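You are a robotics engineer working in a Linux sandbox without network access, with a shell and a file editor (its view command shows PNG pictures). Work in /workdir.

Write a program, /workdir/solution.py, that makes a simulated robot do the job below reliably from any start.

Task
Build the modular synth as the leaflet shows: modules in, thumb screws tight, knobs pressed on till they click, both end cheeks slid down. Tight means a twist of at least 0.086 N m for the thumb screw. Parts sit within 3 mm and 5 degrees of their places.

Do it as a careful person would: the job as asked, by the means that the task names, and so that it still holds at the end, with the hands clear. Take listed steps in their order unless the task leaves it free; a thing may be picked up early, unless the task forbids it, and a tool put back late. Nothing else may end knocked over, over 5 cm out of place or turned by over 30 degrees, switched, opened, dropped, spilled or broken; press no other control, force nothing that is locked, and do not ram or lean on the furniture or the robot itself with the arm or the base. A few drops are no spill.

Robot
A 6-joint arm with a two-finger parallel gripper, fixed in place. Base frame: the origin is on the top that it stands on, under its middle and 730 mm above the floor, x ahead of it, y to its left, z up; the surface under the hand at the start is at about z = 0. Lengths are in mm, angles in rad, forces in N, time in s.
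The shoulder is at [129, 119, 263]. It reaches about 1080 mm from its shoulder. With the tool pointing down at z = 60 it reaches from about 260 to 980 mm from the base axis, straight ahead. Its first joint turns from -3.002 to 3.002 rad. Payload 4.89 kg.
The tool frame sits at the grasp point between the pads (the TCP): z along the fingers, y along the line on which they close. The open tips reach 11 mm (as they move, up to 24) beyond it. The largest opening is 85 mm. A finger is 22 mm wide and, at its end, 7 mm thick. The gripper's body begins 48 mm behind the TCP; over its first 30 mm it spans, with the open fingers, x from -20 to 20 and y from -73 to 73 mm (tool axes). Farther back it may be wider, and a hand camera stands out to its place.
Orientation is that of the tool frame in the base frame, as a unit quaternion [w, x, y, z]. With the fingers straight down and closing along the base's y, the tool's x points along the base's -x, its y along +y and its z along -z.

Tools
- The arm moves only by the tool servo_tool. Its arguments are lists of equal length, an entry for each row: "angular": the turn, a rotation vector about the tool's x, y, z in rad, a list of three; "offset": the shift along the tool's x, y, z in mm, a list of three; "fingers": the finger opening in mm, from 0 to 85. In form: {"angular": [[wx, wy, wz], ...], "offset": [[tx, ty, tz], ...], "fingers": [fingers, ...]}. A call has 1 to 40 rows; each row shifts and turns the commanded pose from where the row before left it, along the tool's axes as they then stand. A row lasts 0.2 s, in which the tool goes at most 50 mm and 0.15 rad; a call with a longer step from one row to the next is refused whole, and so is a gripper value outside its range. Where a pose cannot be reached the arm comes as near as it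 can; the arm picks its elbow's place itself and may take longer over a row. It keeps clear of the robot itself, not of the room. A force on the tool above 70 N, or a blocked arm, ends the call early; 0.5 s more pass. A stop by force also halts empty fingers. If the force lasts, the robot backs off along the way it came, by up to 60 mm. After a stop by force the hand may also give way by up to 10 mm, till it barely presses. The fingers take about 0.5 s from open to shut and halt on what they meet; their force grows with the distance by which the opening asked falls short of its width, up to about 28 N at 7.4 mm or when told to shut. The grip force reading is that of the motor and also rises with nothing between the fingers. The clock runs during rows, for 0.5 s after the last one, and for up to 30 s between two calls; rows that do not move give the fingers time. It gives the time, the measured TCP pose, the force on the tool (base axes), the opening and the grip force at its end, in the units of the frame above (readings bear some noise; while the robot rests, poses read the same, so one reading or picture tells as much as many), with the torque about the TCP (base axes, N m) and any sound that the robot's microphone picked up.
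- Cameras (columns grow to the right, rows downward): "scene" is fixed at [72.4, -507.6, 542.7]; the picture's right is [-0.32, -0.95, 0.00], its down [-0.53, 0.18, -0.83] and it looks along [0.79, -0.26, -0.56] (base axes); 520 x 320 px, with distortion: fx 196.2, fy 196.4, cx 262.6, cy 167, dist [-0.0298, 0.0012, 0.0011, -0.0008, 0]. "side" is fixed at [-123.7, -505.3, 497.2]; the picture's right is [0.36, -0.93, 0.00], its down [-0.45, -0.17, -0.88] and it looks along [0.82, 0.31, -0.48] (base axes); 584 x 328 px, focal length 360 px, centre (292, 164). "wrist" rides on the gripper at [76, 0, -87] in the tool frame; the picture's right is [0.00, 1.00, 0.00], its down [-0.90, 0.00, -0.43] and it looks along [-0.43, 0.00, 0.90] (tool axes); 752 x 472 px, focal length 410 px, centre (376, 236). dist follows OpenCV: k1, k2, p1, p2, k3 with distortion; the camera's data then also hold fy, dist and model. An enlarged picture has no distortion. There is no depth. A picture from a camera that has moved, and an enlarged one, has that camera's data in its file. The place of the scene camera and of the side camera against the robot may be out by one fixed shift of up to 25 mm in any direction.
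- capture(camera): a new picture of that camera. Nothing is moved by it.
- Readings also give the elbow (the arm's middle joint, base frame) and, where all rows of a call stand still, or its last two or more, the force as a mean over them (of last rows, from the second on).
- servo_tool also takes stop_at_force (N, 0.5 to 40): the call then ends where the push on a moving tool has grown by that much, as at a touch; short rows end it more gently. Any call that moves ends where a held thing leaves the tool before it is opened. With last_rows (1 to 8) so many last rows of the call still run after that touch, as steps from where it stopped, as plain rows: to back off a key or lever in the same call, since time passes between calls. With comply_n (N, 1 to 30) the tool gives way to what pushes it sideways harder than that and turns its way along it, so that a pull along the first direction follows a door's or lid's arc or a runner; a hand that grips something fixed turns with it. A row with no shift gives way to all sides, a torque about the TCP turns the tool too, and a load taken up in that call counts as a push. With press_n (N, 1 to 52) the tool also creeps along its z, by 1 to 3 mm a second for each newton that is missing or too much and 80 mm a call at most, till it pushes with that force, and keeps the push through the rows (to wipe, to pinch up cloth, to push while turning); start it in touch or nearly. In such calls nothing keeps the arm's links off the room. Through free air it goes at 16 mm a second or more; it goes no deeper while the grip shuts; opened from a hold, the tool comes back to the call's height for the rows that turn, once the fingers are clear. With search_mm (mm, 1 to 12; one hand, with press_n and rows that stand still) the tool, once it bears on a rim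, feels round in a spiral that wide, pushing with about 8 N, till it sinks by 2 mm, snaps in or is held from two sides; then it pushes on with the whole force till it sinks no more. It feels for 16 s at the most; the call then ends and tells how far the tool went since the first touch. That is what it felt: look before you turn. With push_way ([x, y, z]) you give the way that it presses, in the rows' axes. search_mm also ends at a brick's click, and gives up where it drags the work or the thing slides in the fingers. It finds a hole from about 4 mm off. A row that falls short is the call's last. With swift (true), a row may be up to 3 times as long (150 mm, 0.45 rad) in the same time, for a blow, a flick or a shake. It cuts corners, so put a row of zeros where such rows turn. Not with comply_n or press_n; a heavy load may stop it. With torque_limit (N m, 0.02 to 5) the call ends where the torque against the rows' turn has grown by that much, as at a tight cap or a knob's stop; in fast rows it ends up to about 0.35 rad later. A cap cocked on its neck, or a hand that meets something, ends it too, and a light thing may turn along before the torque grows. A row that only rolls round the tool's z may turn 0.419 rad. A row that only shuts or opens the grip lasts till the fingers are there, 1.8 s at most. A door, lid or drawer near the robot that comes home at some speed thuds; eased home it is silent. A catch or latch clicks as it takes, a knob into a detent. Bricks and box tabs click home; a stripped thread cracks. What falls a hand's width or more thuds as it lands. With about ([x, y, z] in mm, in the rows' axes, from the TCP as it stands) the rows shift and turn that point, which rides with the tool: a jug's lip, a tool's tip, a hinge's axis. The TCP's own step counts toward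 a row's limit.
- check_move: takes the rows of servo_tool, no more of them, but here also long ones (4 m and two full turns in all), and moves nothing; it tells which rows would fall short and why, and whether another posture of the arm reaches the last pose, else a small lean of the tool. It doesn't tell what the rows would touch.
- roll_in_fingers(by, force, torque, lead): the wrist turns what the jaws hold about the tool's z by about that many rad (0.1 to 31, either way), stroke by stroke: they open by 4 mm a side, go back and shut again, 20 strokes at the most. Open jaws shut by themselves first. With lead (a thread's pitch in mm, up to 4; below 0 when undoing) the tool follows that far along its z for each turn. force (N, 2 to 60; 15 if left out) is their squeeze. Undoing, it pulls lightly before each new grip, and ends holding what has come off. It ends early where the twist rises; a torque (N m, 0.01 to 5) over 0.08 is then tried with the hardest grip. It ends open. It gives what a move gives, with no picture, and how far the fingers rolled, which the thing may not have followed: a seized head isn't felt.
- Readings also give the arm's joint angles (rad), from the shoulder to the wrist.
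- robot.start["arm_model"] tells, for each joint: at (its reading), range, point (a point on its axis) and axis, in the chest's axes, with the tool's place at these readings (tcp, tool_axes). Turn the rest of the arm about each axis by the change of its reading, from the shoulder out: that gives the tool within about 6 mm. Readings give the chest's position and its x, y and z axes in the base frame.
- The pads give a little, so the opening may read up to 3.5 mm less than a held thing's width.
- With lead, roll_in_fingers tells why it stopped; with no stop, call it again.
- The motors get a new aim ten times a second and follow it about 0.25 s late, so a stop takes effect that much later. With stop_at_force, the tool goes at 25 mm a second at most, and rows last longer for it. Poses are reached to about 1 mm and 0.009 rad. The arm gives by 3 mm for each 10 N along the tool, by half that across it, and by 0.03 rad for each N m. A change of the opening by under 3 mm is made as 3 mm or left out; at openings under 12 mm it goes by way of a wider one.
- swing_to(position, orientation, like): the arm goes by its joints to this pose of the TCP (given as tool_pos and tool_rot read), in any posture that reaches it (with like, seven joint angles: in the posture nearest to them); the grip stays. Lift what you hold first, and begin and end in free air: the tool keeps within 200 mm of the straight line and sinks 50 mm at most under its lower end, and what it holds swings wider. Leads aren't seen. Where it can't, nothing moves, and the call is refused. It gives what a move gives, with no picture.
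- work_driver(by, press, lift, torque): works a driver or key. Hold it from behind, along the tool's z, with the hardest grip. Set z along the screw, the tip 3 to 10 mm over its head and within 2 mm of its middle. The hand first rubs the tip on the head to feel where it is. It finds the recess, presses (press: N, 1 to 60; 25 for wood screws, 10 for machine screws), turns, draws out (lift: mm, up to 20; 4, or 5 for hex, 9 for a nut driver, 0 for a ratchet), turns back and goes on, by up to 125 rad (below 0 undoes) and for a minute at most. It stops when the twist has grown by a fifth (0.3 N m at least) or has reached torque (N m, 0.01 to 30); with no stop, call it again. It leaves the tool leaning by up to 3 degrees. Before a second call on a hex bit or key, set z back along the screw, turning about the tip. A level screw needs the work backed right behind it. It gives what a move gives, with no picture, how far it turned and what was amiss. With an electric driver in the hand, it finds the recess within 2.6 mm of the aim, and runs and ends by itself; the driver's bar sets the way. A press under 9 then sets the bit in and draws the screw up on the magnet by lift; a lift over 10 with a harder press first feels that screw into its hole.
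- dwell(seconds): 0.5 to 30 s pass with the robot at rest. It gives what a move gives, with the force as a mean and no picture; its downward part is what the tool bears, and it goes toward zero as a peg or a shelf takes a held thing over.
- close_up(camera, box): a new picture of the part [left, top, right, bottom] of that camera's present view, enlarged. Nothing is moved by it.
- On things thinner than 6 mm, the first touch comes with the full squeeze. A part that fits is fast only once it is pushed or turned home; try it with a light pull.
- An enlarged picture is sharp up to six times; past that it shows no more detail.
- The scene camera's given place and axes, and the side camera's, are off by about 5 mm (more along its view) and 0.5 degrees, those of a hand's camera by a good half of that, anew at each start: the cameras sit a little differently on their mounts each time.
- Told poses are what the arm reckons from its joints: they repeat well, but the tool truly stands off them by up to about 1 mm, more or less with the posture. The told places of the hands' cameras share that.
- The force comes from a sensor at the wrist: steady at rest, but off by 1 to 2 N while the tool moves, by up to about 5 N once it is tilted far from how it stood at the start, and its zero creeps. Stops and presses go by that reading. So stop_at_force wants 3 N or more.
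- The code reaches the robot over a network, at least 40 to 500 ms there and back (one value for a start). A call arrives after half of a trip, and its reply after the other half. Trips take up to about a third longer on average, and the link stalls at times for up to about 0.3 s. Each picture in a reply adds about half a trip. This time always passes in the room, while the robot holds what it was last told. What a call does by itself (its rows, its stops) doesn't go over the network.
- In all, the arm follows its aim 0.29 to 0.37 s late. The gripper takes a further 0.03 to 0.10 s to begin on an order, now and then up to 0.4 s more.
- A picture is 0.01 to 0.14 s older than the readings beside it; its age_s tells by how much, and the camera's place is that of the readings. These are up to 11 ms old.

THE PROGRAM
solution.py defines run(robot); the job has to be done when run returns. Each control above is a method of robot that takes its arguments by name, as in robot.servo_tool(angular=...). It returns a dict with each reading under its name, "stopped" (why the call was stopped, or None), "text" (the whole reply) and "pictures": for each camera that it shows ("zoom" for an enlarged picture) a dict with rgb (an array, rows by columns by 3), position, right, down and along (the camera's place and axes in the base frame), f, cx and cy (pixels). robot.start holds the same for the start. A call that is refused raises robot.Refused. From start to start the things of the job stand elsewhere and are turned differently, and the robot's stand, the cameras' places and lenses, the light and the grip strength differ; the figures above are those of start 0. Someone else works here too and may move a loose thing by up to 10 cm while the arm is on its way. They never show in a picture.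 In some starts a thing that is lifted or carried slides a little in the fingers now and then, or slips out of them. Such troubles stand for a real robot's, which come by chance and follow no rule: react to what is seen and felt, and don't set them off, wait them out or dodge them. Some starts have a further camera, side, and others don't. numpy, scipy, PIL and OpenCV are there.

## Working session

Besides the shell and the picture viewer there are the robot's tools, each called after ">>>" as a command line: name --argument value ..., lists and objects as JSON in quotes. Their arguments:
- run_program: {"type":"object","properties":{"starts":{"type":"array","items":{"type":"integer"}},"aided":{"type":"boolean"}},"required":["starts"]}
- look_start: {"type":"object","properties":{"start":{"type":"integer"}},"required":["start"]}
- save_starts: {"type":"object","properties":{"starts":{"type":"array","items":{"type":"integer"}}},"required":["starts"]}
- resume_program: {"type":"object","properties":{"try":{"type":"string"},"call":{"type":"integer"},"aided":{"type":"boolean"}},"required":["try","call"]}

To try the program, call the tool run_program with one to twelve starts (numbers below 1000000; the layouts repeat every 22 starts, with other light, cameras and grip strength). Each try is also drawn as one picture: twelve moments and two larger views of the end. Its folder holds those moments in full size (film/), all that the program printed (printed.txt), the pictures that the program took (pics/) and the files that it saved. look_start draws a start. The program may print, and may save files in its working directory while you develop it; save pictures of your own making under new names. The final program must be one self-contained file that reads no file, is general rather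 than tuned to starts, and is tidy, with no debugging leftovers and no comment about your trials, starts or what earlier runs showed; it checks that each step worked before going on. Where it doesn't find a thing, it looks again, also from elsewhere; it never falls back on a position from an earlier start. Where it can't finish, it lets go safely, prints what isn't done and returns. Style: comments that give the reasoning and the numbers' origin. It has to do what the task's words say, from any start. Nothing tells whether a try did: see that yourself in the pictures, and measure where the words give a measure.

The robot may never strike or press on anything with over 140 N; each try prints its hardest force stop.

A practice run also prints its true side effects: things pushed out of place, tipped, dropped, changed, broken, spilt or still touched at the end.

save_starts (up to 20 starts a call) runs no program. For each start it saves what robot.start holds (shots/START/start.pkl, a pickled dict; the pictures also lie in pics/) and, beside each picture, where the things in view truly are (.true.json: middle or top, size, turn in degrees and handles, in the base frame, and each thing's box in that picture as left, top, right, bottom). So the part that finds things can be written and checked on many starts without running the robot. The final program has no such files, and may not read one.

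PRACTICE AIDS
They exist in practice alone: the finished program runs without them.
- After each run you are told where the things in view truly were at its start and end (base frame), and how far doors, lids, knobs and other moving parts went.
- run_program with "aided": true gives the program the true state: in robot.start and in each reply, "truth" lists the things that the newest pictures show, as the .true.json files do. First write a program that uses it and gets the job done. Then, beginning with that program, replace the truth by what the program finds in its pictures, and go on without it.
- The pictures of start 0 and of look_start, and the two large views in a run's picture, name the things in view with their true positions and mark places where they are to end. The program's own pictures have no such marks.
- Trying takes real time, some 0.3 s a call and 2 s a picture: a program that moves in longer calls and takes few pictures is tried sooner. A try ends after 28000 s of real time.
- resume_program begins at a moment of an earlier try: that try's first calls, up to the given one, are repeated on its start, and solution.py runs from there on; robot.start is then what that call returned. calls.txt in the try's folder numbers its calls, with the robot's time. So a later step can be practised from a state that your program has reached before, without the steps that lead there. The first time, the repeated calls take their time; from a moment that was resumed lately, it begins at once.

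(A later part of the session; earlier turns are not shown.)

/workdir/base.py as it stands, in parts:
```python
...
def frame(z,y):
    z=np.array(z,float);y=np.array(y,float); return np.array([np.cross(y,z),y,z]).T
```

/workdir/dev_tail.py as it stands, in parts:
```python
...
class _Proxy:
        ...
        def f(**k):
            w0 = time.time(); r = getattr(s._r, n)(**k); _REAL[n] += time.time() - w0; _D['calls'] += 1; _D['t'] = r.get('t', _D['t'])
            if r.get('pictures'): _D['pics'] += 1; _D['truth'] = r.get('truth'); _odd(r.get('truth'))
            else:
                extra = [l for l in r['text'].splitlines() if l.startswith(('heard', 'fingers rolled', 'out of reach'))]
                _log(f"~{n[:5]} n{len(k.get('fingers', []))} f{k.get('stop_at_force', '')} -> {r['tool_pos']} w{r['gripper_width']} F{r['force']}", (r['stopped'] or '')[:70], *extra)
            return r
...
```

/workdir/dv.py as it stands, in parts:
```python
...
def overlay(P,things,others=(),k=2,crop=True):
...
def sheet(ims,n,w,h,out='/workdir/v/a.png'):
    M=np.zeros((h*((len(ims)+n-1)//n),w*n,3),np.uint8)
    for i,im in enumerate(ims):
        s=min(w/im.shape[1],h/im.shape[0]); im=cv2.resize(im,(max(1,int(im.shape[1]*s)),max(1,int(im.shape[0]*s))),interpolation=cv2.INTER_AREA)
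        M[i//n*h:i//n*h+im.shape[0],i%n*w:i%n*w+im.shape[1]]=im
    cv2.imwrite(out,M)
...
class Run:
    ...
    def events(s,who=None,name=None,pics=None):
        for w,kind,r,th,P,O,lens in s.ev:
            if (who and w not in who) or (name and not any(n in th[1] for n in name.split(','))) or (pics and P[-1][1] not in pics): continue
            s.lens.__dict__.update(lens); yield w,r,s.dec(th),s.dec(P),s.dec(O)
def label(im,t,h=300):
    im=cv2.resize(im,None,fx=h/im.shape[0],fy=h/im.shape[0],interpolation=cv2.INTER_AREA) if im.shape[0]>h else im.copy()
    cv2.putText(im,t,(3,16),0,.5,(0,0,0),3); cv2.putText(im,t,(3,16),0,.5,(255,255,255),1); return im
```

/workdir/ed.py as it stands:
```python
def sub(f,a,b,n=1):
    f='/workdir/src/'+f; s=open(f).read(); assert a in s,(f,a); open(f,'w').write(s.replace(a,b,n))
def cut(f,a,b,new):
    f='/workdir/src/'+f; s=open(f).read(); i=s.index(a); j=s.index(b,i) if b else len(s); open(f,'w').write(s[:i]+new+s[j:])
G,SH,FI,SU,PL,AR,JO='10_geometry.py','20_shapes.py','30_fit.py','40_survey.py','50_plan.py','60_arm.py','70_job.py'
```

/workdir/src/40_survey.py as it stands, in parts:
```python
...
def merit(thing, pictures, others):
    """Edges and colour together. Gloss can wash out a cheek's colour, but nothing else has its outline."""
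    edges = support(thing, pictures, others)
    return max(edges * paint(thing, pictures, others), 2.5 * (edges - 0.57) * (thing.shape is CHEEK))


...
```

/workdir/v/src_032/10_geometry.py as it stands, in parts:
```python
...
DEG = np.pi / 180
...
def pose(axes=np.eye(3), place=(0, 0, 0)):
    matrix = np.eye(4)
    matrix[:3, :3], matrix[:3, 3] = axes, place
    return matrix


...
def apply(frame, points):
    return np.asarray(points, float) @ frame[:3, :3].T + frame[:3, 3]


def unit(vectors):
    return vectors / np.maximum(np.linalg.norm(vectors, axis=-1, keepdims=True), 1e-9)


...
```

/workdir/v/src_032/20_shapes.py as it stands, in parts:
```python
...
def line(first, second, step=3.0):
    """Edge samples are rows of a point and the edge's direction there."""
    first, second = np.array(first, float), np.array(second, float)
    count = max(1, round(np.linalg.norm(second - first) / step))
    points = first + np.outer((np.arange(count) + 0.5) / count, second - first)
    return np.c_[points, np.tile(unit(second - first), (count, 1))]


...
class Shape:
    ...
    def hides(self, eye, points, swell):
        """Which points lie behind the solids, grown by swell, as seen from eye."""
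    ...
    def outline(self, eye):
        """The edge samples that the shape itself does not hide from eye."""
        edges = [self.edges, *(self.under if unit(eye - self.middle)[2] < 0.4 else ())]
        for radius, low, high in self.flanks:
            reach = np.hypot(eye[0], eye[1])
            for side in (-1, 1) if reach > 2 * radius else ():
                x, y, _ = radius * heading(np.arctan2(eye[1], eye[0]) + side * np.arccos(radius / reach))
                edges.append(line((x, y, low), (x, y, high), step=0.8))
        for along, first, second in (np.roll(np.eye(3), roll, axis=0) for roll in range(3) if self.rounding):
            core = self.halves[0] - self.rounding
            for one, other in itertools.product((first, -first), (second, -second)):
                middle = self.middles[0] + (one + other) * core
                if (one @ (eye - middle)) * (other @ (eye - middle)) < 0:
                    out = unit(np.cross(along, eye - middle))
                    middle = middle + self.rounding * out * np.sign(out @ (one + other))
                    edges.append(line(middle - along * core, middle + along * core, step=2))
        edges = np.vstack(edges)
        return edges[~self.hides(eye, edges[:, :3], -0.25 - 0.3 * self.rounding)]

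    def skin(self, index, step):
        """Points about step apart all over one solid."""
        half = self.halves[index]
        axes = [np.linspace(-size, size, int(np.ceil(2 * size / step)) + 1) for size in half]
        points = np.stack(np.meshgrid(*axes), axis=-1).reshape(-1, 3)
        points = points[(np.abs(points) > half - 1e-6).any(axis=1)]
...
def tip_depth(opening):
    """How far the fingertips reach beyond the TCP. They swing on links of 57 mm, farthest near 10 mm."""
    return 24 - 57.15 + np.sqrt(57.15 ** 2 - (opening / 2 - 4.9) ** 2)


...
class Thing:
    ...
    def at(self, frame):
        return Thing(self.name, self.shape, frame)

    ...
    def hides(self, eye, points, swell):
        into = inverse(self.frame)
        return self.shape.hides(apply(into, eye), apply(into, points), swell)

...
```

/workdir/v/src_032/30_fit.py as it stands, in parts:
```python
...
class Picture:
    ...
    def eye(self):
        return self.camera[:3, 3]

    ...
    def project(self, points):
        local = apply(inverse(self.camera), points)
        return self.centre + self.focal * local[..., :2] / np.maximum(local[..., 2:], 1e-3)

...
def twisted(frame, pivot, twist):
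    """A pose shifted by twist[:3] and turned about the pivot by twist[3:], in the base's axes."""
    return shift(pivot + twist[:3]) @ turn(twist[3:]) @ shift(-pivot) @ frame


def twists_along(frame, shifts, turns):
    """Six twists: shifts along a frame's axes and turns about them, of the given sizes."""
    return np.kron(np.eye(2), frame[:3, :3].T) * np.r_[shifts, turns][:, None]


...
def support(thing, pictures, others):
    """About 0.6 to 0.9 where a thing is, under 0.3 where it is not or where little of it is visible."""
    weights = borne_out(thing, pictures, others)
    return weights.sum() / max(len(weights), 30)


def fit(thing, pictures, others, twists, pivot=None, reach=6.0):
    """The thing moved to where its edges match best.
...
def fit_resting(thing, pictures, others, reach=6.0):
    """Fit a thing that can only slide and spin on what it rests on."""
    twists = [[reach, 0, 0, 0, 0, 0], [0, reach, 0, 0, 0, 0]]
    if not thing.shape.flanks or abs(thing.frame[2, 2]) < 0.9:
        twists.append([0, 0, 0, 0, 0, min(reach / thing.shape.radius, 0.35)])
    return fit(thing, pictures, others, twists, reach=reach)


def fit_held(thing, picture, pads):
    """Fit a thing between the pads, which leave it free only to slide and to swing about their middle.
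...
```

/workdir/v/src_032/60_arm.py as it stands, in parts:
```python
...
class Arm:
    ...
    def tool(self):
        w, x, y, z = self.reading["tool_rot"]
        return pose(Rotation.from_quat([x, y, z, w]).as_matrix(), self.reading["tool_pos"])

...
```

```bash
cd /workdir && cat > t50.py <<'E'
"""first measure_held of screws: refit from the nominal grasp, compare with the true tilt"""
from dv import *
import re
cases=[]
for d in sorted(glob.glob('runs/029_start*')+glob.glob('runs/03[012]_start*')):
    L=open(d+'/log.txt').read().splitlines()
    for i,l in enumerate(L):
        if re.search(r' insert thumb',l):
            for x in L[i+1:]:
                if re.search(r' (finish|withdraw)',x): break
                m=re.search(r' p(\d+) .*held \[.*?\] \[(.*?)\] <screw .*TRUE (\[.*?\]).*tilt (\d+)',x)
                if m:
                    z=eval(m[2]); a=np.degrees(np.arctan2(-z[0],-z[2]))
                    if a>41 or int(m[4])>1 or len(cases)%5==0: cases.append((d[5:],int(m[1]),a,int(m[4]),np.array(eval(m[3]))))
                    break
out=[]
for run,pic,a,tt,tp in cases:
    w,r,th,P,O=next(Run(run).events(who=['held'],pics=[pic])); p=P[0]
    pads=apply(p.tool,(tip_depth(16)-6)*Z); head=apply(th.frame,(0,0,21))
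    prior=th.at(twisted(th.frame,head,np.r_[0,0,0,np.cross(th.frame[:3,2],Z)]))
    r2,seen=fit_held(prior,p,pads); tilt=np.degrees(np.arccos(min(1,seen.frame[2,2])))
    out.append(abs(tilt-tt))
    if abs(tilt-tt)>1.6 or tt>2 or a>47: print(run,pic,f'was {a:.0f} true {tt} now {tilt:.1f} sup {r:.2f}->{r2:.2f} err',seen.middle-tp)
print(len(out),np.mean(out))
E
./py t50.py; cat > /tmp/e.py <<'E'
from ed import *
sub(SH,'''        edges = np.vstack(edges)
        return edges[~self.hides(eye, edges[:, :3], -0.25 - 0.3 * self.rounding)]
''','''        edges = np.vstack(edges)
        if self.flanks:
            # Seen almost edge-on, both halves of a rim would claim one line. The outer half keeps it.
            above, near = eye[2] - edges[:, 2], edges[:, :2] @ eye[:2] > 0
            inner = near == ((edges[:, 2] > self.high[2] - 2) == (above > 0))
            edges = edges[~(inner & (edges[:, 5] == 0) & (abs(above) < 0.15 * np.hypot(*eye[:2])))]
        return edges[~self.hides(eye, edges[:, :3], -0.25 - 0.3 * self.rounding)]
''')
E
./py /tmp/e.py; echo; ./py t50.py
```

```text
029_start58 46 was 50 true 6 now 4.9 sup 0.86->0.86 err [-0.25  0.62  0.3 ]
029_start58 70 was 36 true 2 now 0.3 sup 0.81->0.81 err [ 1.33 -1.29 -0.93]
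029_start59 42 was 36 true 2 now 0.3 sup 0.86->0.83 err [ 0.84  1.24 -0.86]
029_start61 62 was 50 true 1 now 5.0 sup 0.83->0.83 err [ 1.23 -0.5  -0.21]
029_start61 117 was 49 true 1 now 3.9 sup 0.84->0.86 err [ 1.72 -0.6  -0.2 ]
029_start61 140 was 49 true 1 now 4.0 sup 0.88->0.88 err [ 0.76 -0.2  -0.86]
029_start63 44 was 50 true 1 now 4.7 sup 0.82->0.83 err [ 0.69 -4.4  -2.2 ]
029_start67 46 was 45 true 2 now 0.4 sup 0.83->0.83 err [ 0.89 -0.99  1.08]
029_start67 60 was 36 true 2 now 0.1 sup 0.81->0.81 err [ 0.72 -2.02  1.04]
029_start68 50 was 45 true 2 now 0.4 sup 0.79->0.79 err [0.51 0.9  0.26]
030_start71 62 was 45 true 2 now 0.2 sup 0.81->0.82 err [-0.33 -0.7  -1.  ]
030_start74 74 was 43 true 6 now 6.9 sup 0.85->0.85 err [ 1.19 -0.3  -1.16]
030_start76 98 was 36 true 2 now 0.4 sup 0.78->0.78 err [-1.08  0.88 -1.  ]
030_start77 65 was 36 true 2 now 0.4 sup 0.80->0.80 err [-0.1   0.66 -0.38]
030_start78 44 was 36 true 2 now 0.1 sup 0.84->0.84 err [-0.37  0.45 -0.39]
030_start79 61 was 37 true 2 now 0.4 sup 0.74->0.75 err [-0.07 -2.07  0.63]
030_start80 63 was 45 true 2 now 0.2 sup 0.79->0.77 err [ 0.37 -0.14  0.14]
030_start80 84 was 36 true 2 now 0.3 sup 0.80->0.80 err [ 0.52 -0.92 -0.64]
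031_start82 57 was 49 true 1 now 2.6 sup 0.86->0.84 err [ 5.   -1.13 -0.98]
031_start82 81 was 49 true 2 now 2.6 sup 0.80->0.79 err [ 3.68 -1.37 -0.74]
031_start82 106 was 50 true 1 now 2.4 sup 0.82->0.78 err [ 4.12 -1.44 -0.67]
031_start82 115 was 45 true 2 now 0.2 sup 0.85->0.86 err [ 0.75  0.93 -0.15]
031_start82 133 was 45 true 2 now 0.1 sup 0.82->0.83 err [0.54 0.18 0.36]
031_start83 82 was 36 true 2 now 0.3 sup 0.76->0.76 err [ 1.82 -0.34 -1.03]
031_start83 103 was 40 true 6 now 0.9 sup 0.83->0.77 err [-2.38 -0.46  0.59]
031_start85 69 was 51 true 2 now 0.7 sup 0.77->0.77 err [-0.61 -1.12  0.12]
031_start87 68 was 36 true 2 now 0.3 sup 0.77->0.77 err [ 0.21 -0.9  -0.91]
031_start88 42 was 36 true 2 now 0.3 sup 0.82->0.82 err [ 0.7   0.59 -0.48]
031_start88 51 was 45 true 2 now 0.2 sup 0.83->0.82 err [ 0.9  0.9 -0.1]
031_start88 72 was 45 true 2 now 0.1 sup 0.82->0.82 err [ 0.89  0.38 -0.44]
031_start89 84 was 36 true 2 now 0.2 sup 0.77->0.77 err [-0.03 -2.69 -1.02]
032_start129 44 was 50 true 1 now 4.4 sup 0.80->0.82 err [ 1.61 -1.68 -0.19]
032_start129 69 was 50 true 1 now 4.7 sup 0.83->0.84 err [ 1.99 -2.13 -0.29]
032_start93 62 was 36 true 2 now 0.2 sup 0.78->0.79 err [ 1.04  0.21 -0.97]
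032_start93 73 was 36 true 2 now 0.2 sup 0.77->0.77 err [ 1.3  -0.37 -1.04]
032_start94 58 was 36 true 2 now 0.2 sup 0.84->0.84 err [-1.01  0.48  0.34]
032_start95 66 was 36 true 2 now 0.3 sup 0.84->0.85 err [-0.92  0.84  0.44]
032_start95 89 was 36 true 3 now 0.4 sup 0.76->0.77 err [-0.66 -1.91  0.7 ]
032_start95 121 was 13 true 25 now 22.1 sup 0.82->0.82 err [-0.51 -0.74  0.52]
032_start99 42 was 36 true 2 now 0.3 sup 0.80->0.80 err [-0.09  1.35 -0.06]
134 1.2941740191596889

029_start58 46 was 50 true 6 now 5.8 sup 0.86->0.84 err [0.05 0.16 0.13]
029_start58 70 was 36 true 2 now 0.3 sup 0.81->0.81 err [ 1.33 -1.29 -0.93]
029_start58 86 was 46 true 2 now 0.3 sup 0.79->0.79 err [ 0.45  0.19 -0.24]
029_start59 42 was 36 true 2 now 0.3 sup 0.86->0.83 err [ 0.84  1.24 -0.86]
029_start61 62 was 50 true 1 now 0.3 sup 0.83->0.80 err [ 2.15 -1.43 -0.04]
029_start61 117 was 49 true 1 now 2.7 sup 0.84->0.88 err [ 2.35 -1.23 -0.36]
029_start61 140 was 49 true 1 now 1.9 sup 0.88->0.89 err [ 2.06 -1.49 -1.11]
029_start63 44 was 50 true 1 now 1.8 sup 0.82->0.82 err [ 1.54 -5.17 -2.44]
029_start63 81 was 45 true 2 now 0.1 sup 0.74->0.78 err [-0.14 -1.91 -1.26]
029_start63 111 was 46 true 2 now 0.4 sup 0.78->0.79 err [-0.98 -2.74 -1.72]
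029_start64 42 was 46 true 2 now 0.2 sup 0.85->0.84 err [-0.82  0.73  0.29]
029_start65 82 was 45 true 2 now 0.3 sup 0.85->0.84 err [0.86 0.65 0.51]
029_start67 46 was 45 true 2 now 0.2 sup 0.83->0.86 err [ 0.98 -1.2   1.02]
029_start67 60 was 36 true 2 now 0.1 sup 0.81->0.81 err [ 0.72 -2.02  1.04]
029_start67 69 was 45 true 2 now 0.3 sup 0.81->0.81 err [ 0.65 -1.36  1.19]
029_start68 50 was 45 true 2 now 0.2 sup 0.79->0.77 err [0.51 1.01 0.24]
030_start71 62 was 45 true 2 now 0.2 sup 0.81->0.82 err [-0.3  -0.74 -1.  ]
030_start73 50 was 46 true 2 now 0.3 sup 0.82->0.84 err [ 0.17 -0.42  0.  ]
030_start73 83 was 46 true 2 now 0.4 sup 0.89->0.90 err [-0.6  -0.17 -0.03]
030_start74 65 was 46 true 2 now 0.1 sup 0.83->0.85 err [ 0.8   1.7  -1.33]
030_start74 74 was 43 true 6 now 6.9 sup 0.85->0.85 err [ 1.19 -0.32 -1.15]
030_start76 98 was 36 true 2 now 0.4 sup 0.78->0.78 err [-1.08  0.88 -1.  ]
030_start77 65 was 36 true 2 now 0.4 sup 0.80->0.80 err [-0.1   0.66 -0.38]
030_start78 44 was 36 true 2 now 0.1 sup 0.84->0.84 err [-0.37  0.45 -0.39]
030_start79 61 was 37 true 2 now 0.4 sup 0.74->0.75 err [-0.07 -2.07  0.63]
030_start80 63 was 45 true 2 now 0.1 sup 0.79->0.78 err [ 0.42 -0.28  0.11]
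030_start80 84 was 36 true 2 now 0.3 sup 0.80->0.80 err [ 0.52 -0.92 -0.64]
031_start81 42 was 46 true 2 now 0.4 sup 0.85->0.87 err [0.68 0.59 0.14]
031_start82 57 was 49 true 1 now 1.7 sup 0.86->0.87 err [ 6.24 -1.76 -1.25]
031_start82 81 was 49 true 2 now 1.8 sup 0.80->0.83 err [ 4.91 -1.99 -1.02]
031_start82 106 was 50 true 1 now 1.9 sup 0.82->0.84 err [ 5.59 -2.18 -1.06]
031_start82 115 was 45 true 2 now 0.2 sup 0.85->0.85 err [ 0.52  0.97 -0.19]
031_start82 133 was 45 true 2 now 0.1 sup 0.82->0.81 err [0.56 0.17 0.36]
031_start83 82 was 36 true 2 now 0.3 sup 0.76->0.76 err [ 1.82 -0.34 -1.03]
031_start83 103 was 40 true 6 now 0.9 sup 0.83->0.77 err [-2.38 -0.46  0.59]
031_start84 44 was 45 true 2 now 0.2 sup 0.82->0.80 err [-0.25 -0.48  0.58]
031_start85 69 was 51 true 2 now 0.2 sup 0.77->0.76 err [-0.44 -1.4   0.02]
031_start87 68 was 36 true 2 now 0.3 sup 0.77->0.77 err [ 0.21 -0.9  -0.91]
031_start88 42 was 36 true 2 now 0.3 sup 0.82->0.82 err [ 0.7   0.59 -0.48]
031_start88 51 was 45 true 2 now 0.3 sup 0.83->0.85 err [ 0.95  1.01 -0.13]
031_start88 63 was 45 true 2 now 0.4 sup 0.84->0.84 err [ 0.23 -0.29  0.03]
031_start88 72 was 45 true 2 now 0.3 sup 0.82->0.84 err [ 0.77  0.09 -0.36]
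031_start89 56 was 46 true 2 now 0.4 sup 0.69->0.69 err [-0.24 -0.56  0.15]
031_start89 84 was 36 true 2 now 0.2 sup 0.77->0.77 err [-0.03 -2.69 -1.02]
031_start90 59 was 46 true 2 now 0.1 sup 0.80->0.82 err [0.91 0.89 0.14]
032_start107 70 was 46 true 2 now 0.3 sup 0.75->0.77 err [ 0.2   0.03 -0.77]
032_start129 44 was 50 true 1 now 3.3 sup 0.80->0.83 err [ 2.6  -2.61 -0.43]
032_start129 69 was 50 true 1 now 3.9 sup 0.83->0.85 err [ 2.52 -2.6  -0.44]
032_start85 94 was 46 true 2 now 0.4 sup 0.82->0.85 err [ 0.56 -1.1  -0.59]
032_start93 62 was 36 true 2 now 0.2 sup 0.78->0.79 err [ 1.04  0.21 -0.97]
032_start93 73 was 36 true 2 now 0.2 sup 0.77->0.77 err [ 1.3  -0.37 -1.04]
032_start94 58 was 36 true 2 now 0.2 sup 0.84->0.84 err [-1.01  0.48  0.34]
032_start95 66 was 36 true 2 now 0.3 sup 0.84->0.85 err [-0.92  0.84  0.44]
032_start95 89 was 36 true 3 now 0.4 sup 0.76->0.77 err [-0.66 -1.91  0.7 ]
032_start95 121 was 13 true 25 now 22.1 sup 0.82->0.82 err [-0.51 -0.74  0.52]
032_start96 51 was 45 true 2 now 0.3 sup 0.85->0.85 err [-0.47 -0.5   0.25]
032_start98 85 was 46 true 2 now 0.3 sup 0.84->0.85 err [0.43 0.76 0.45]
032_start99 42 was 36 true 2 now 0.3 sup 0.80->0.80 err [-0.09  1.35 -0.06]
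134 1.3043809823457466
```

```bash
cd /workdir && cat > /tmp/q.py <<'E'
from dv import *
ims=[]
for run,pic in (('032_start129',44),('031_start82',57),('029_start61',117),('031_start82',115)):
    w,r,th,P,O=next(Run(run).events(who=['held'],pics=[pic])); p=P[0]
    pads=apply(p.tool,(tip_depth(16)-6)*Z); head=apply(th.frame,(0,0,21))
    prior=th.at(twisted(th.frame,head,np.r_[0,0,0,np.cross(th.frame[:3,2],Z)]))
    closing=p.tool[:3,1]; ahead=unit(np.cross(closing,Z)); axes=pose(np.c_[ahead,closing,np.cross(ahead,closing)])
    st=fit(prior,[p],[],twists_along(axes,(1.2,1,1),(.006,.02,.006)),pads,reach=2); r2,seen=fit_held(prior,p,pads)
    p.rgb=(255*(p.rgb/255.)**.5).astype(np.uint8)
    for t in (st,seen):
        q=p.project(t.points); a=np.maximum(q.min(0)-10,0).astype(int)*4; b=(q.max(0)+10).astype(int)*4
        ims.append(label(overlay(p,[t],k=4,crop=False)[a[1]:b[1],a[0]:b[0]],f'{pic} {support(t,[p],[]):.2f} {np.degrees(np.arccos(min(1,t.frame[2,2]))):.1f}',480))
sheet(ims,4,370,480)
E
./py /tmp/q.py
```

```text
(no output)
```

View /workdir/v/a.png

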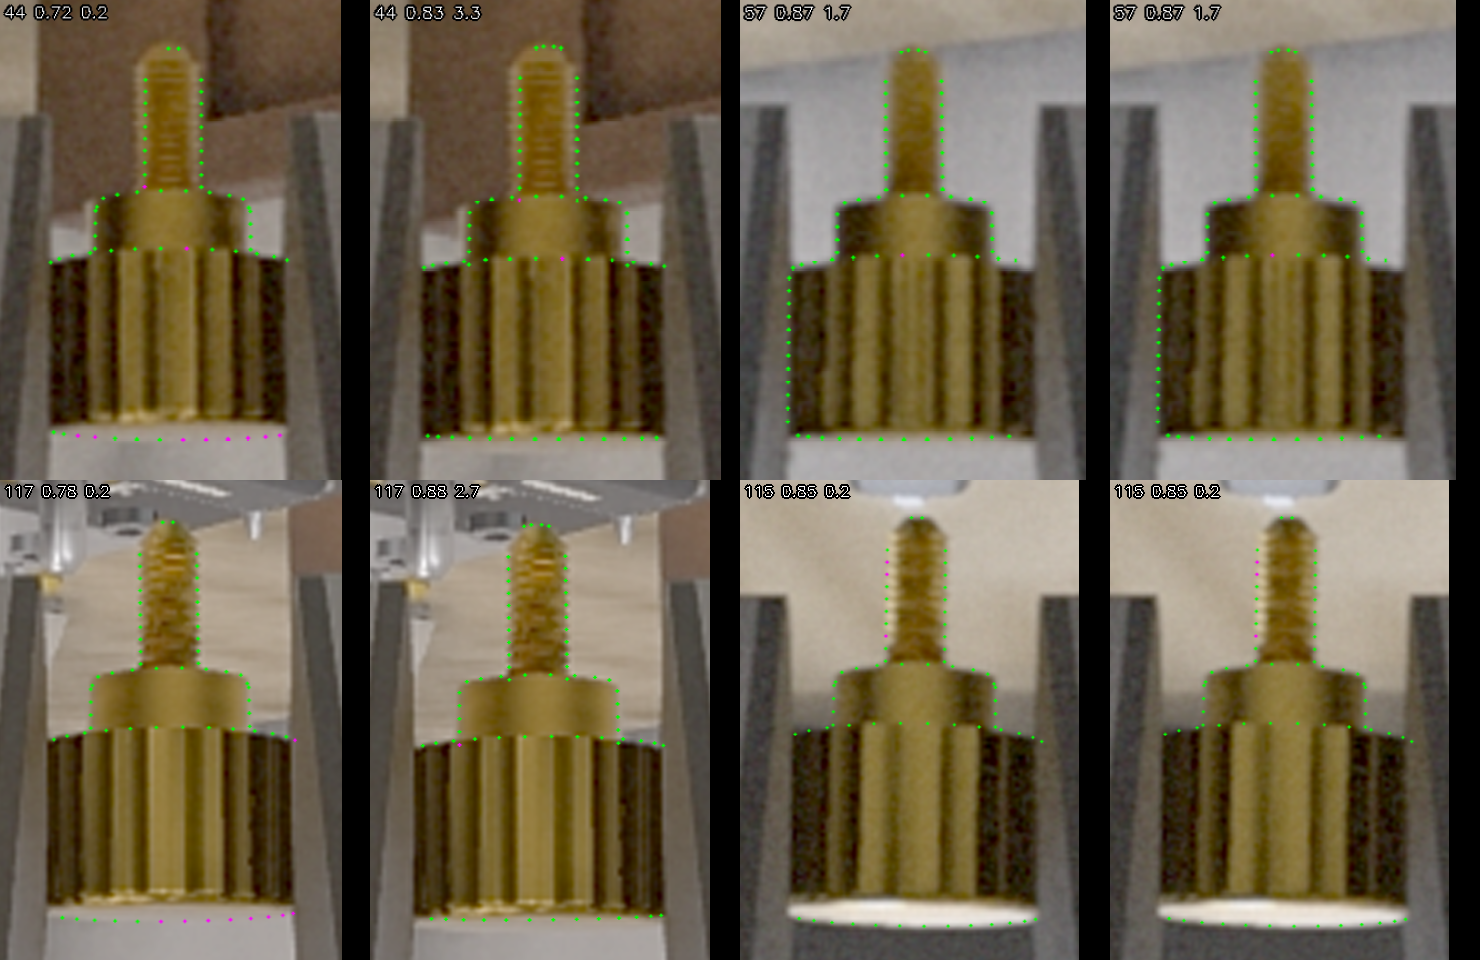

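```bash
cd /workdir && cat > /tmp/e.py <<'E'
from ed import *
cut(SH,'''        if self.flanks:
            # Seen almost''','''        return edges[~self.hides''','''        if self.flanks:
            # Seen at under 9 degrees, a polished end mirrors what lies behind it, and its far rim vanishes.
            grazing = abs(eye[2] - edges[:, 2]) < np.tan(9 * DEG) * np.hypot(*eye[:2])
            edges = edges[~grazing | (edges[:, :2] @ eye[:2] > 0)]
''')
E
./py /tmp/e.py; sed -i 's/if abs(tilt-tt)>1.6 or tt>2 or a>47/if tilt>1.2 or tt>2 or a>47 or r2<.72/' t50.py; ./py t50.py
```

```text
029_start57 44 was 37 true 1 now 1.4 sup 0.80->0.79 err [0.45 0.41 0.13]
029_start58 46 was 50 true 6 now 5.7 sup 0.86->0.84 err [0.05 0.16 0.14]
029_start61 62 was 50 true 1 now 0.2 sup 0.83->0.81 err [ 1.38 -0.65  0.18]
029_start61 117 was 49 true 1 now 0.4 sup 0.84->0.87 err [0.25 0.89 0.42]
029_start61 140 was 49 true 1 now 0.4 sup 0.88->0.91 err [-0.06  0.64 -0.34]
029_start63 44 was 50 true 1 now 1.3 sup 0.82->0.79 err [-0.44 -3.41 -1.64]
029_start64 51 was 37 true 1 now 1.2 sup 0.85->0.85 err [-0.43 -0.15  1.18]
029_start64 67 was 38 true 2 now 1.2 sup 0.85->0.85 err [-0.03  0.87  0.77]
030_start74 74 was 43 true 6 now 6.9 sup 0.85->0.85 err [ 1.19 -0.32 -1.15]
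030_start78 74 was 34 true 2 now 1.3 sup 0.81->0.80 err [-0.6  -3.35  0.72]
030_start79 53 was 40 true 2 now 1.2 sup 0.75->0.74 err [ 1.47 -1.72 -0.5 ]
031_start82 57 was 49 true 1 now 0.6 sup 0.86->0.82 err [ 4.44 -0.85 -0.59]
031_start82 81 was 49 true 2 now 1.0 sup 0.80->0.78 err [ 2.85 -0.97 -0.36]
031_start82 106 was 50 true 1 now 0.9 sup 0.82->0.78 err [ 3.61 -1.19 -0.31]
031_start83 103 was 40 true 6 now 5.4 sup 0.83->0.86 err [-1.64 -0.45 -0.08]
031_start83 119 was 37 true 2 now 1.3 sup 0.77->0.76 err [ 0.86 -0.57 -0.38]
031_start85 69 was 51 true 2 now 0.4 sup 0.77->0.78 err [-0.65 -1.06  0.18]
031_start89 56 was 46 true 2 now 0.1 sup 0.69->0.67 err [-0.78  0.78  0.56]
032_start100 69 was 37 true 2 now 1.4 sup 0.85->0.85 err [0.25 0.14 0.36]
032_start129 44 was 50 true 1 now 0.4 sup 0.80->0.81 err [ 0.8  -0.98  0.32]
032_start129 69 was 50 true 1 now 0.7 sup 0.83->0.84 err [ 0.95 -1.24  0.28]
032_start94 67 was 37 true 2 now 1.4 sup 0.82->0.85 err [-0.36  0.23  0.38]
032_start95 89 was 36 true 3 now 0.4 sup 0.76->0.77 err [-0.66 -1.91  0.7 ]
032_start95 121 was 13 true 25 now 22.1 sup 0.82->0.82 err [-0.51 -0.74  0.52]
032_start96 60 was 37 true 2 now 0.6 sup 0.71->0.70 err [-1.52 -0.8   0.08]
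032_start97 65 was 45 true 1 now 1.9 sup 0.82->0.84 err [-2.91 -0.03 -0.31]
032_start99 79 was 37 true 2 now 1.4 sup 0.83->0.83 err [-0.93 -0.91  0.47]
134 1.2075987512155821
```

```bash
cd /workdir && cat > /tmp/q.py <<'E'
from dv import *
import re
for run in ('032_start129','032_start99','031_start82','030_start74'):
    R=Run(run); d=[]
    for w,r,th,P,O in R.events(who=['take','either']):
        if th.shape.flanks and abs(th.frame[2,2])<.9: d.append((round(r,2),round(merit(fit_resting(th,P[-1:],O,2),P[-1:],O),2)))
    print(run,[(float(a),float(b)) for a,b in d])
E
./py /tmp/q.py; cat > t51.py <<'E'
import re,sys,numpy as np
np.set_printoptions(precision=1,suppress=True)
L=[l for l in open(f'runs/{sys.argv[1]}/log.txt') if int(sys.argv[2])<=int(l.split()[0])<=int(sys.argv[3])]
for l in L:
    m=re.search(r'~servo n\d+ f([\d.]*) -> \[([^\]]*)\]',l)
    if m and m[1]=='4.0': a=np.array(eval(m[2]))
    m2=re.search(r'held .*TRUE (\[.*?\]) yaw \S+ tilt (\d+)',l)
    if m2: t=np.array(eval(m2[1])); tl=m2[2]
    if m and m[1]=='6.0': b=np.array(eval(m[2])); print(l.split()[0],'true screw xy',(t+b-a)[:2],'depth %.1f'%(a[2]-b[2]),'tilt',tl)
    if 'seat <' in l: print(l[l.index('seat <'):].strip())
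E
./py t51.py 032_start129 476 650; grep -A8 'measure_seated amplifier' runs/032_start129/log.txt | grep -- '->.*TRUE'
```

```text
032_start129 [(0.71, 0.71), (0.59, 0.58), (0.61, 0.61), (0.66, 0.66), (0.67, 0.67), (0.62, 0.62), (0.61, 0.61), (0.66, 0.65), (0.62, 0.62), (0.59, 0.61)]
032_start99 [(0.62, 0.62), (0.63, 0.64), (0.64, 0.64), (0.7, 0.7), (0.64, 0.64), (0.65, 0.68), (0.65, 0.65)]
031_start82 [(0.62, 0.62), (0.61, 0.62), (0.6, 0.6), (0.59, 0.59), (0.71, 0.72), (0.59, 0.59), (0.62, 0.62), (0.6, 0.6), (0.64, 0.64), (0.61, 0.61)]
030_start74 [(0.68, 0.69), (0.57, 0.57), (0.65, 0.66), (0.67, 0.67), (0.24, 0.27), (0.63, 0.65), (0.68, 0.68), (0.64, 0.64)]
seat <screw [ 493.6 -371.    56.2] yaw -177.8>
483 true screw xy [ 493.8 -369.7] depth 2.7 tilt 1
489 true screw xy [ 493.8 -370.9] depth 1.9 tilt 0
495 true screw xy [ 494.7 -372.4] depth 0.3 tilt 0
501 true screw xy [ 493.  -369.1] depth 3.5 tilt 0
507 true screw xy [ 492.9 -372.2] depth -0.2 tilt 1
513 true screw xy [ 494.6 -371. ] depth 0.3 tilt 0
519 true screw xy [ 491.9 -368.3] depth 1.2 tilt 0
525 true screw xy [ 494.4 -372.2] depth 0.0 tilt 0
531 true screw xy [ 492.8 -370.4] depth 3.4 tilt 0
537 true screw xy [ 493.8 -369.1] depth 0.8 tilt 0
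543 true screw xy [ 492.4 -367.7] depth -0.1 tilt 0
549 true screw xy [ 494.8 -373. ] depth 0.1 tilt 0
seat <screw [ 493.2 -370.6   56.2] yaw -177.8>
589 true screw xy [ 493.  -369.2] depth 2.9 tilt 0
595 true screw xy [ 493.9 -370.3] depth 0.9 tilt 0
601 true screw xy [ 494.8 -371.2] depth 0.0 tilt 0
607 true screw xy [ 493.  -369.6] depth 2.9 tilt 0
613 true screw xy [ 492.9 -370.8] depth 2.1 tilt 0
619 true screw xy [ 494.7 -370. ] depth 0.6 tilt 0
625 true screw xy [ 492.3 -368.6] depth -0.1 tilt 0
631 true screw xy [ 495.2 -371.7] depth 0.3 tilt 1
637 true screw xy [ 493.  -371.1] depth 0.5 tilt 0
643 true screw xy [ 494.5 -370. ] depth 0.8 tilt 0
649 true screw xy [ 492.8 -368.1] depth 4.6 tilt 0
 103 p39     234     -> 1.13 TRUE [491.0, -311.0, 50.0] yaw -178.0 tilt 0
```

```bash
cd /workdir && grep -n -B14 'no yellow knob' runs/032_start101/log.txt | grep -v '~servo' | sed -e 's/  */ /g' | cut -c1-200; n=$(grep -m1 'cheek left' runs/032_start101/log.txt | awk '{print $1}'); awk -v a=$((n-6)) '$1>=a' runs/032_start101/log.txt | grep -v 'withdraw\|in survey\| survey$\| lens \|w8[45]' | sed -e 's/  */ /g' | cut -c1-170 | head -60
```

```text
812- 346 p107 1443 best_of 0.00 screw
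813- 346 p107 1443 best_of 0.00 screw
814- 346 p107 1443 best_of 0.00 yellow knob
815- 346 p107 1443 best_of 0.00 yellow knob
816- 346 p107 1443 best_of 0.00 yellow knob
817- 346 p107 1443 best_of 0.00 screw
818- 346 p107 1443 best_of 0.00 screw
819- 346 p107 1443 best_of 0.00 yellow knob
820- 346 p107 1443 best_of 0.00 yellow knob
821- 346 p107 1443 best_of 0.00 yellow knob
822- 346 p107 1443 support 0.00 in inspect
824- 348 p108 1451 -> False <clutter [ 529.8 -139.2 8.5] yaw 0.0> 
825: 348 p108 1451 !!! Lost no yellow knob was found that the hand can get at
 491 p154 1775 either_end 0.62 <cheek [ 936.8 -421.3 28. ] yaw -29.9> stage 0
 491 p154 1775 -> True <cheek [ 936.8 -421.3 28. ] yaw -29.9> TRUE [938.0, -420.0, 28.0] yaw -30.0 tilt 0
 491 p154 1775 bring_nearer <cheek [ 936.8 -421.3 28. ] yaw -29.9>
 491 p154 1775 take <cheek [ 936.8 -421.3 28. ] yaw -29.9> grasp(tilt 14 w16 o32 askew True)
 492 p154 1784 ~servo n20 f -> [920.3, -421.2, 150.7] w31.6 F[-1.1, -2.8, -0.9] 
 493 p155 1784 merit 0.54 in take
 494 p155 1789 ~servo n19 f4.0 -> [929.4, -425.5, 66.0] w31.6 F[-0.7, -2.4, -1.0] 
 495 p155 1791 ~servo n3 f -> [929.5, -425.2, 67.5] w15.9 F[-0.9, -2.1, 1.2] 
 496 p155 1793 ~servo n9 f -> [929.6, -425.3, 137.0] w0.0 F[-0.4, -2.2, -2.1] stopped in row 8: the held thing left the tool; the commanded pose is 
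 496 p155 1793 !!! Lost the cheek left the fingers
 497 p155 1796 ~servo n14 f12.0 -> [929.2, -425.0, 200.3] w0.0 F[-1.1, -2.5, -2.2] 
 517 p165 1829 loose cheek[939, -428] cheek[442, -379]
 517 p165 1829 fetch left cheek
 517 p165 1829 inspect <cheek [ 939.3 -428.4 28. ] yaw 152.2>
 521 p167 1843 either_end 0.62 <cheek [ 939.6 -428.2 28. ] yaw -27.5> stage 0
 521 p167 1843 -> True <cheek [ 939.6 -428.2 28. ] yaw -27.5> TRUE [940.0, -428.0, 28.0] yaw -28.0 tilt 0
 521 p167 1843 bring_nearer <cheek [ 939.6 -428.2 28. ] yaw -27.5>
 521 p167 1843 take <cheek [ 939.6 -428.2 28. ] yaw -27.5> grasp(tilt 14 w16 o32 askew True)
 522 p167 1850 ~servo n11 f -> [923.7, -429.2, 151.4] w31.6 F[-0.4, -2.0, -2.4] 
 523 p168 1850 merit 0.49 in take
 524 p168 1855 ~servo n19 f4.0 -> [933.0, -433.6, 66.1] w31.6 F[-0.5, -2.8, -1.6] 
 525 p168 1857 ~servo n3 f -> [933.2, -433.7, 68.0] w15.9 F[-1.1, -2.4, 1.4] 
 526 p168 1859 ~servo n9 f -> [925.4, -429.5, 148.1] w15.9 F[-0.4, -2.4, -2.9] 
 526 p168 1859 put_down .
 527 p168 1865 ~servo n29 f -> [470.8, -158.9, 156.8] w0.0 F[0.5, -1.4, -0.9] stopped in row 25: the held thing left the tool; the commanded pose is heard: thud
 527 p168 1865 !!! Lost the cheek left the fingers
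 528 p168 1868 ~servo n10 f12.0 -> [470.6, -158.6, 200.0] w0.0 F[0.2, -1.5, -1.3] 
 548 p178 1898 loose cheek[514, -202] cheek[442, -379]
 548 p178 1898 fetch left cheek
 548 p178 1898 inspect <cheek [ 514.3 -201.6 28. ] yaw 146.3>
 552 p180 1916 either_end 0.69 <cheek [ 513.9 -201.5 28. ] yaw 146.3> stage 0
 552 p180 1916 -> True <cheek [ 513.9 -201.5 28. ] yaw 146.3> TRUE [515.0, -201.0, 28.0] yaw 146.0 tilt 0
 552 p180 1916 take <cheek [ 513.9 -201.5 28. ] yaw 146.3> grasp(tilt 0 w16 o32 askew False)
 553 p180 1926 ~servo n36 f -> [509.2, -208.6, 149.4] w31.9 F[-0.1, -1.6, -0.8] 
 554 p181 1926 merit 0.33 in take
 555 p181 1931 ~servo n19 f4.0 -> [509.2, -208.4, 64.9] w31.9 F[0.1, -1.3, -0.7] 
 556 p181 1932 ~servo n3 f -> [509.2, -208.4, 65.0] w15.9 F[0.1, -1.4, -0.3] 
 557 p181 1934 ~servo n9 f -> [508.9, -208.1, 127.3] w0.0 F[0.0, -1.2, -1.5] stopped in row 7: the held thing left the tool; the commanded pose is 
 557 p181 1934 !!! Lost the cheek left the fingers
 558 p181 1938 ~servo n15 f12.0 -> [508.6, -208.0, 197.6] w0.0 F[-0.1, -1.1, -1.0] 
 578 p191 1969 loose cheek[511, -202] cheek[442, -379]
 578 p191 1969 fetch left cheek
 578 p191 1969 inspect <cheek [ 511.2 -201.7 28. ] yaw 146.5>
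 582 p193 1986 either_end 0.79 <cheek [ 511.1 -201.9 28. ] yaw 146.4> stage 0
 582 p193 1986 -> True <cheek [ 511.1 -201.9 28. ] yaw 146.4> TRUE [512.0, -201.0, 28.0] yaw 147.0 tilt 0
 582 p193 1986 take <cheek [ 511.1 -201.9 28. ] yaw 146.4> grasp(tilt 0 w16 o32 askew False)
 583 p193 1996 ~servo n36 f -> [506.7, -208.0, 149.5] w31.9 F[0.1, -1.6, -1.0] 
 584 p194 1996 merit 0.32 in take
 585 p194 2001 ~servo n19 f4.0 -> [507.4, -207.7, 64.9] w31.9 F[0.1, -1.0, -0.1] 
 586 p194 2003 ~servo n3 f -> [507.4, -207.7, 65.0] w15.9 F[0.2, -1.1, 0.0] 
 587 p194 2006 ~servo n9 f -> [507.0, -207.5, 147.8] w15.9 F[0.1, -1.0, -1.7] 
 587 p194 2006 insert left cheek
 588 p194 2010 ~servo n18 f -> [678.8, -284.7, 159.2] w15.9 F[0.0, -1.2, -1.6] 
 588 p194 2010 measure_skiff left cheek
 589 p195 2010 measure_held .
 589 p195 2010 fit_held 0.89 moved 0.7 0.3deg
 589 p195 2010 held [ 7.7 -0.4 65.4] [0.003, -0.003, -1.0] <cheek [ 671.1 -284.8 121.8] yaw -91.8> TRUE [672.0, -284.0, 122.0] yaw -92.0 tilt 0
 589 p195 2010 refit left cheek .
 589 p195 2010 support 0.80 in refit
 589 p195 2010 skiff <skiff [ 672.6 -168.7 26. ] yaw 88.4> seat <cheek [ 669.4 -283.7 34.9] yaw -91.6>
```

```bash
cd /workdir && ./py lint.py | grep -v 'shadow\|mask'; ls; ls runs | tail -20; wc -l src/*.py
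```

```text
never used run
120 2163
base.py
build.py
c0.npy
data
dev_collect.py
dev_tail.py
dv.py
e1.py
e2.py
ed.py
ev.py
geo0.py
lg.sh
lint.py
mont.py
p.py
pics
py
rs.py
runs
shots
solution.py
src
st1.py
st2.py
st3.py
start0
t1.py
t10.py
t11.py
t12.py
t13.py
t14.py
t15.py
t16.py
t17.py
t18.py
t19.py
t2.py
t20.py
t21.py
t22.py
t23.py
t24.py
t25.py
t26.py
t27.py
t28.py
t29.py
t3.py
t30.py
t31.py
t32.py
t33.py
t34.py
t35.py
t36.py
t37.py
t38.py
t39.py
t4.py
t40.py
t41.py
t42.py
t43.py
t44.py
t45.py
t46.py
t47.py
t48.py
t49.py
t5.py
t50.py
t51.py
t6.py
t7.py
t8.py
t9.py
tools_truth.py
v
x1.py
x2.py
x3.py
x4.py
031_start85
031_start86
031_start87
031_start88
031_start89
031_start90
031_start91
031_start92
032_start100
032_start101
032_start107
032_start129
032_start85
032_start93
032_start94
032_start95
032_start96
032_start97
032_start98
032_start99
     9 src/00_head.py
   149 src/10_geometry.py
   285 src/20_shapes.py
   270 src/30_fit.py
   342 src/40_survey.py
   464 src/50_plan.py
    99 src/60_arm.py
   545 src/70_job.py
  2163 total
```

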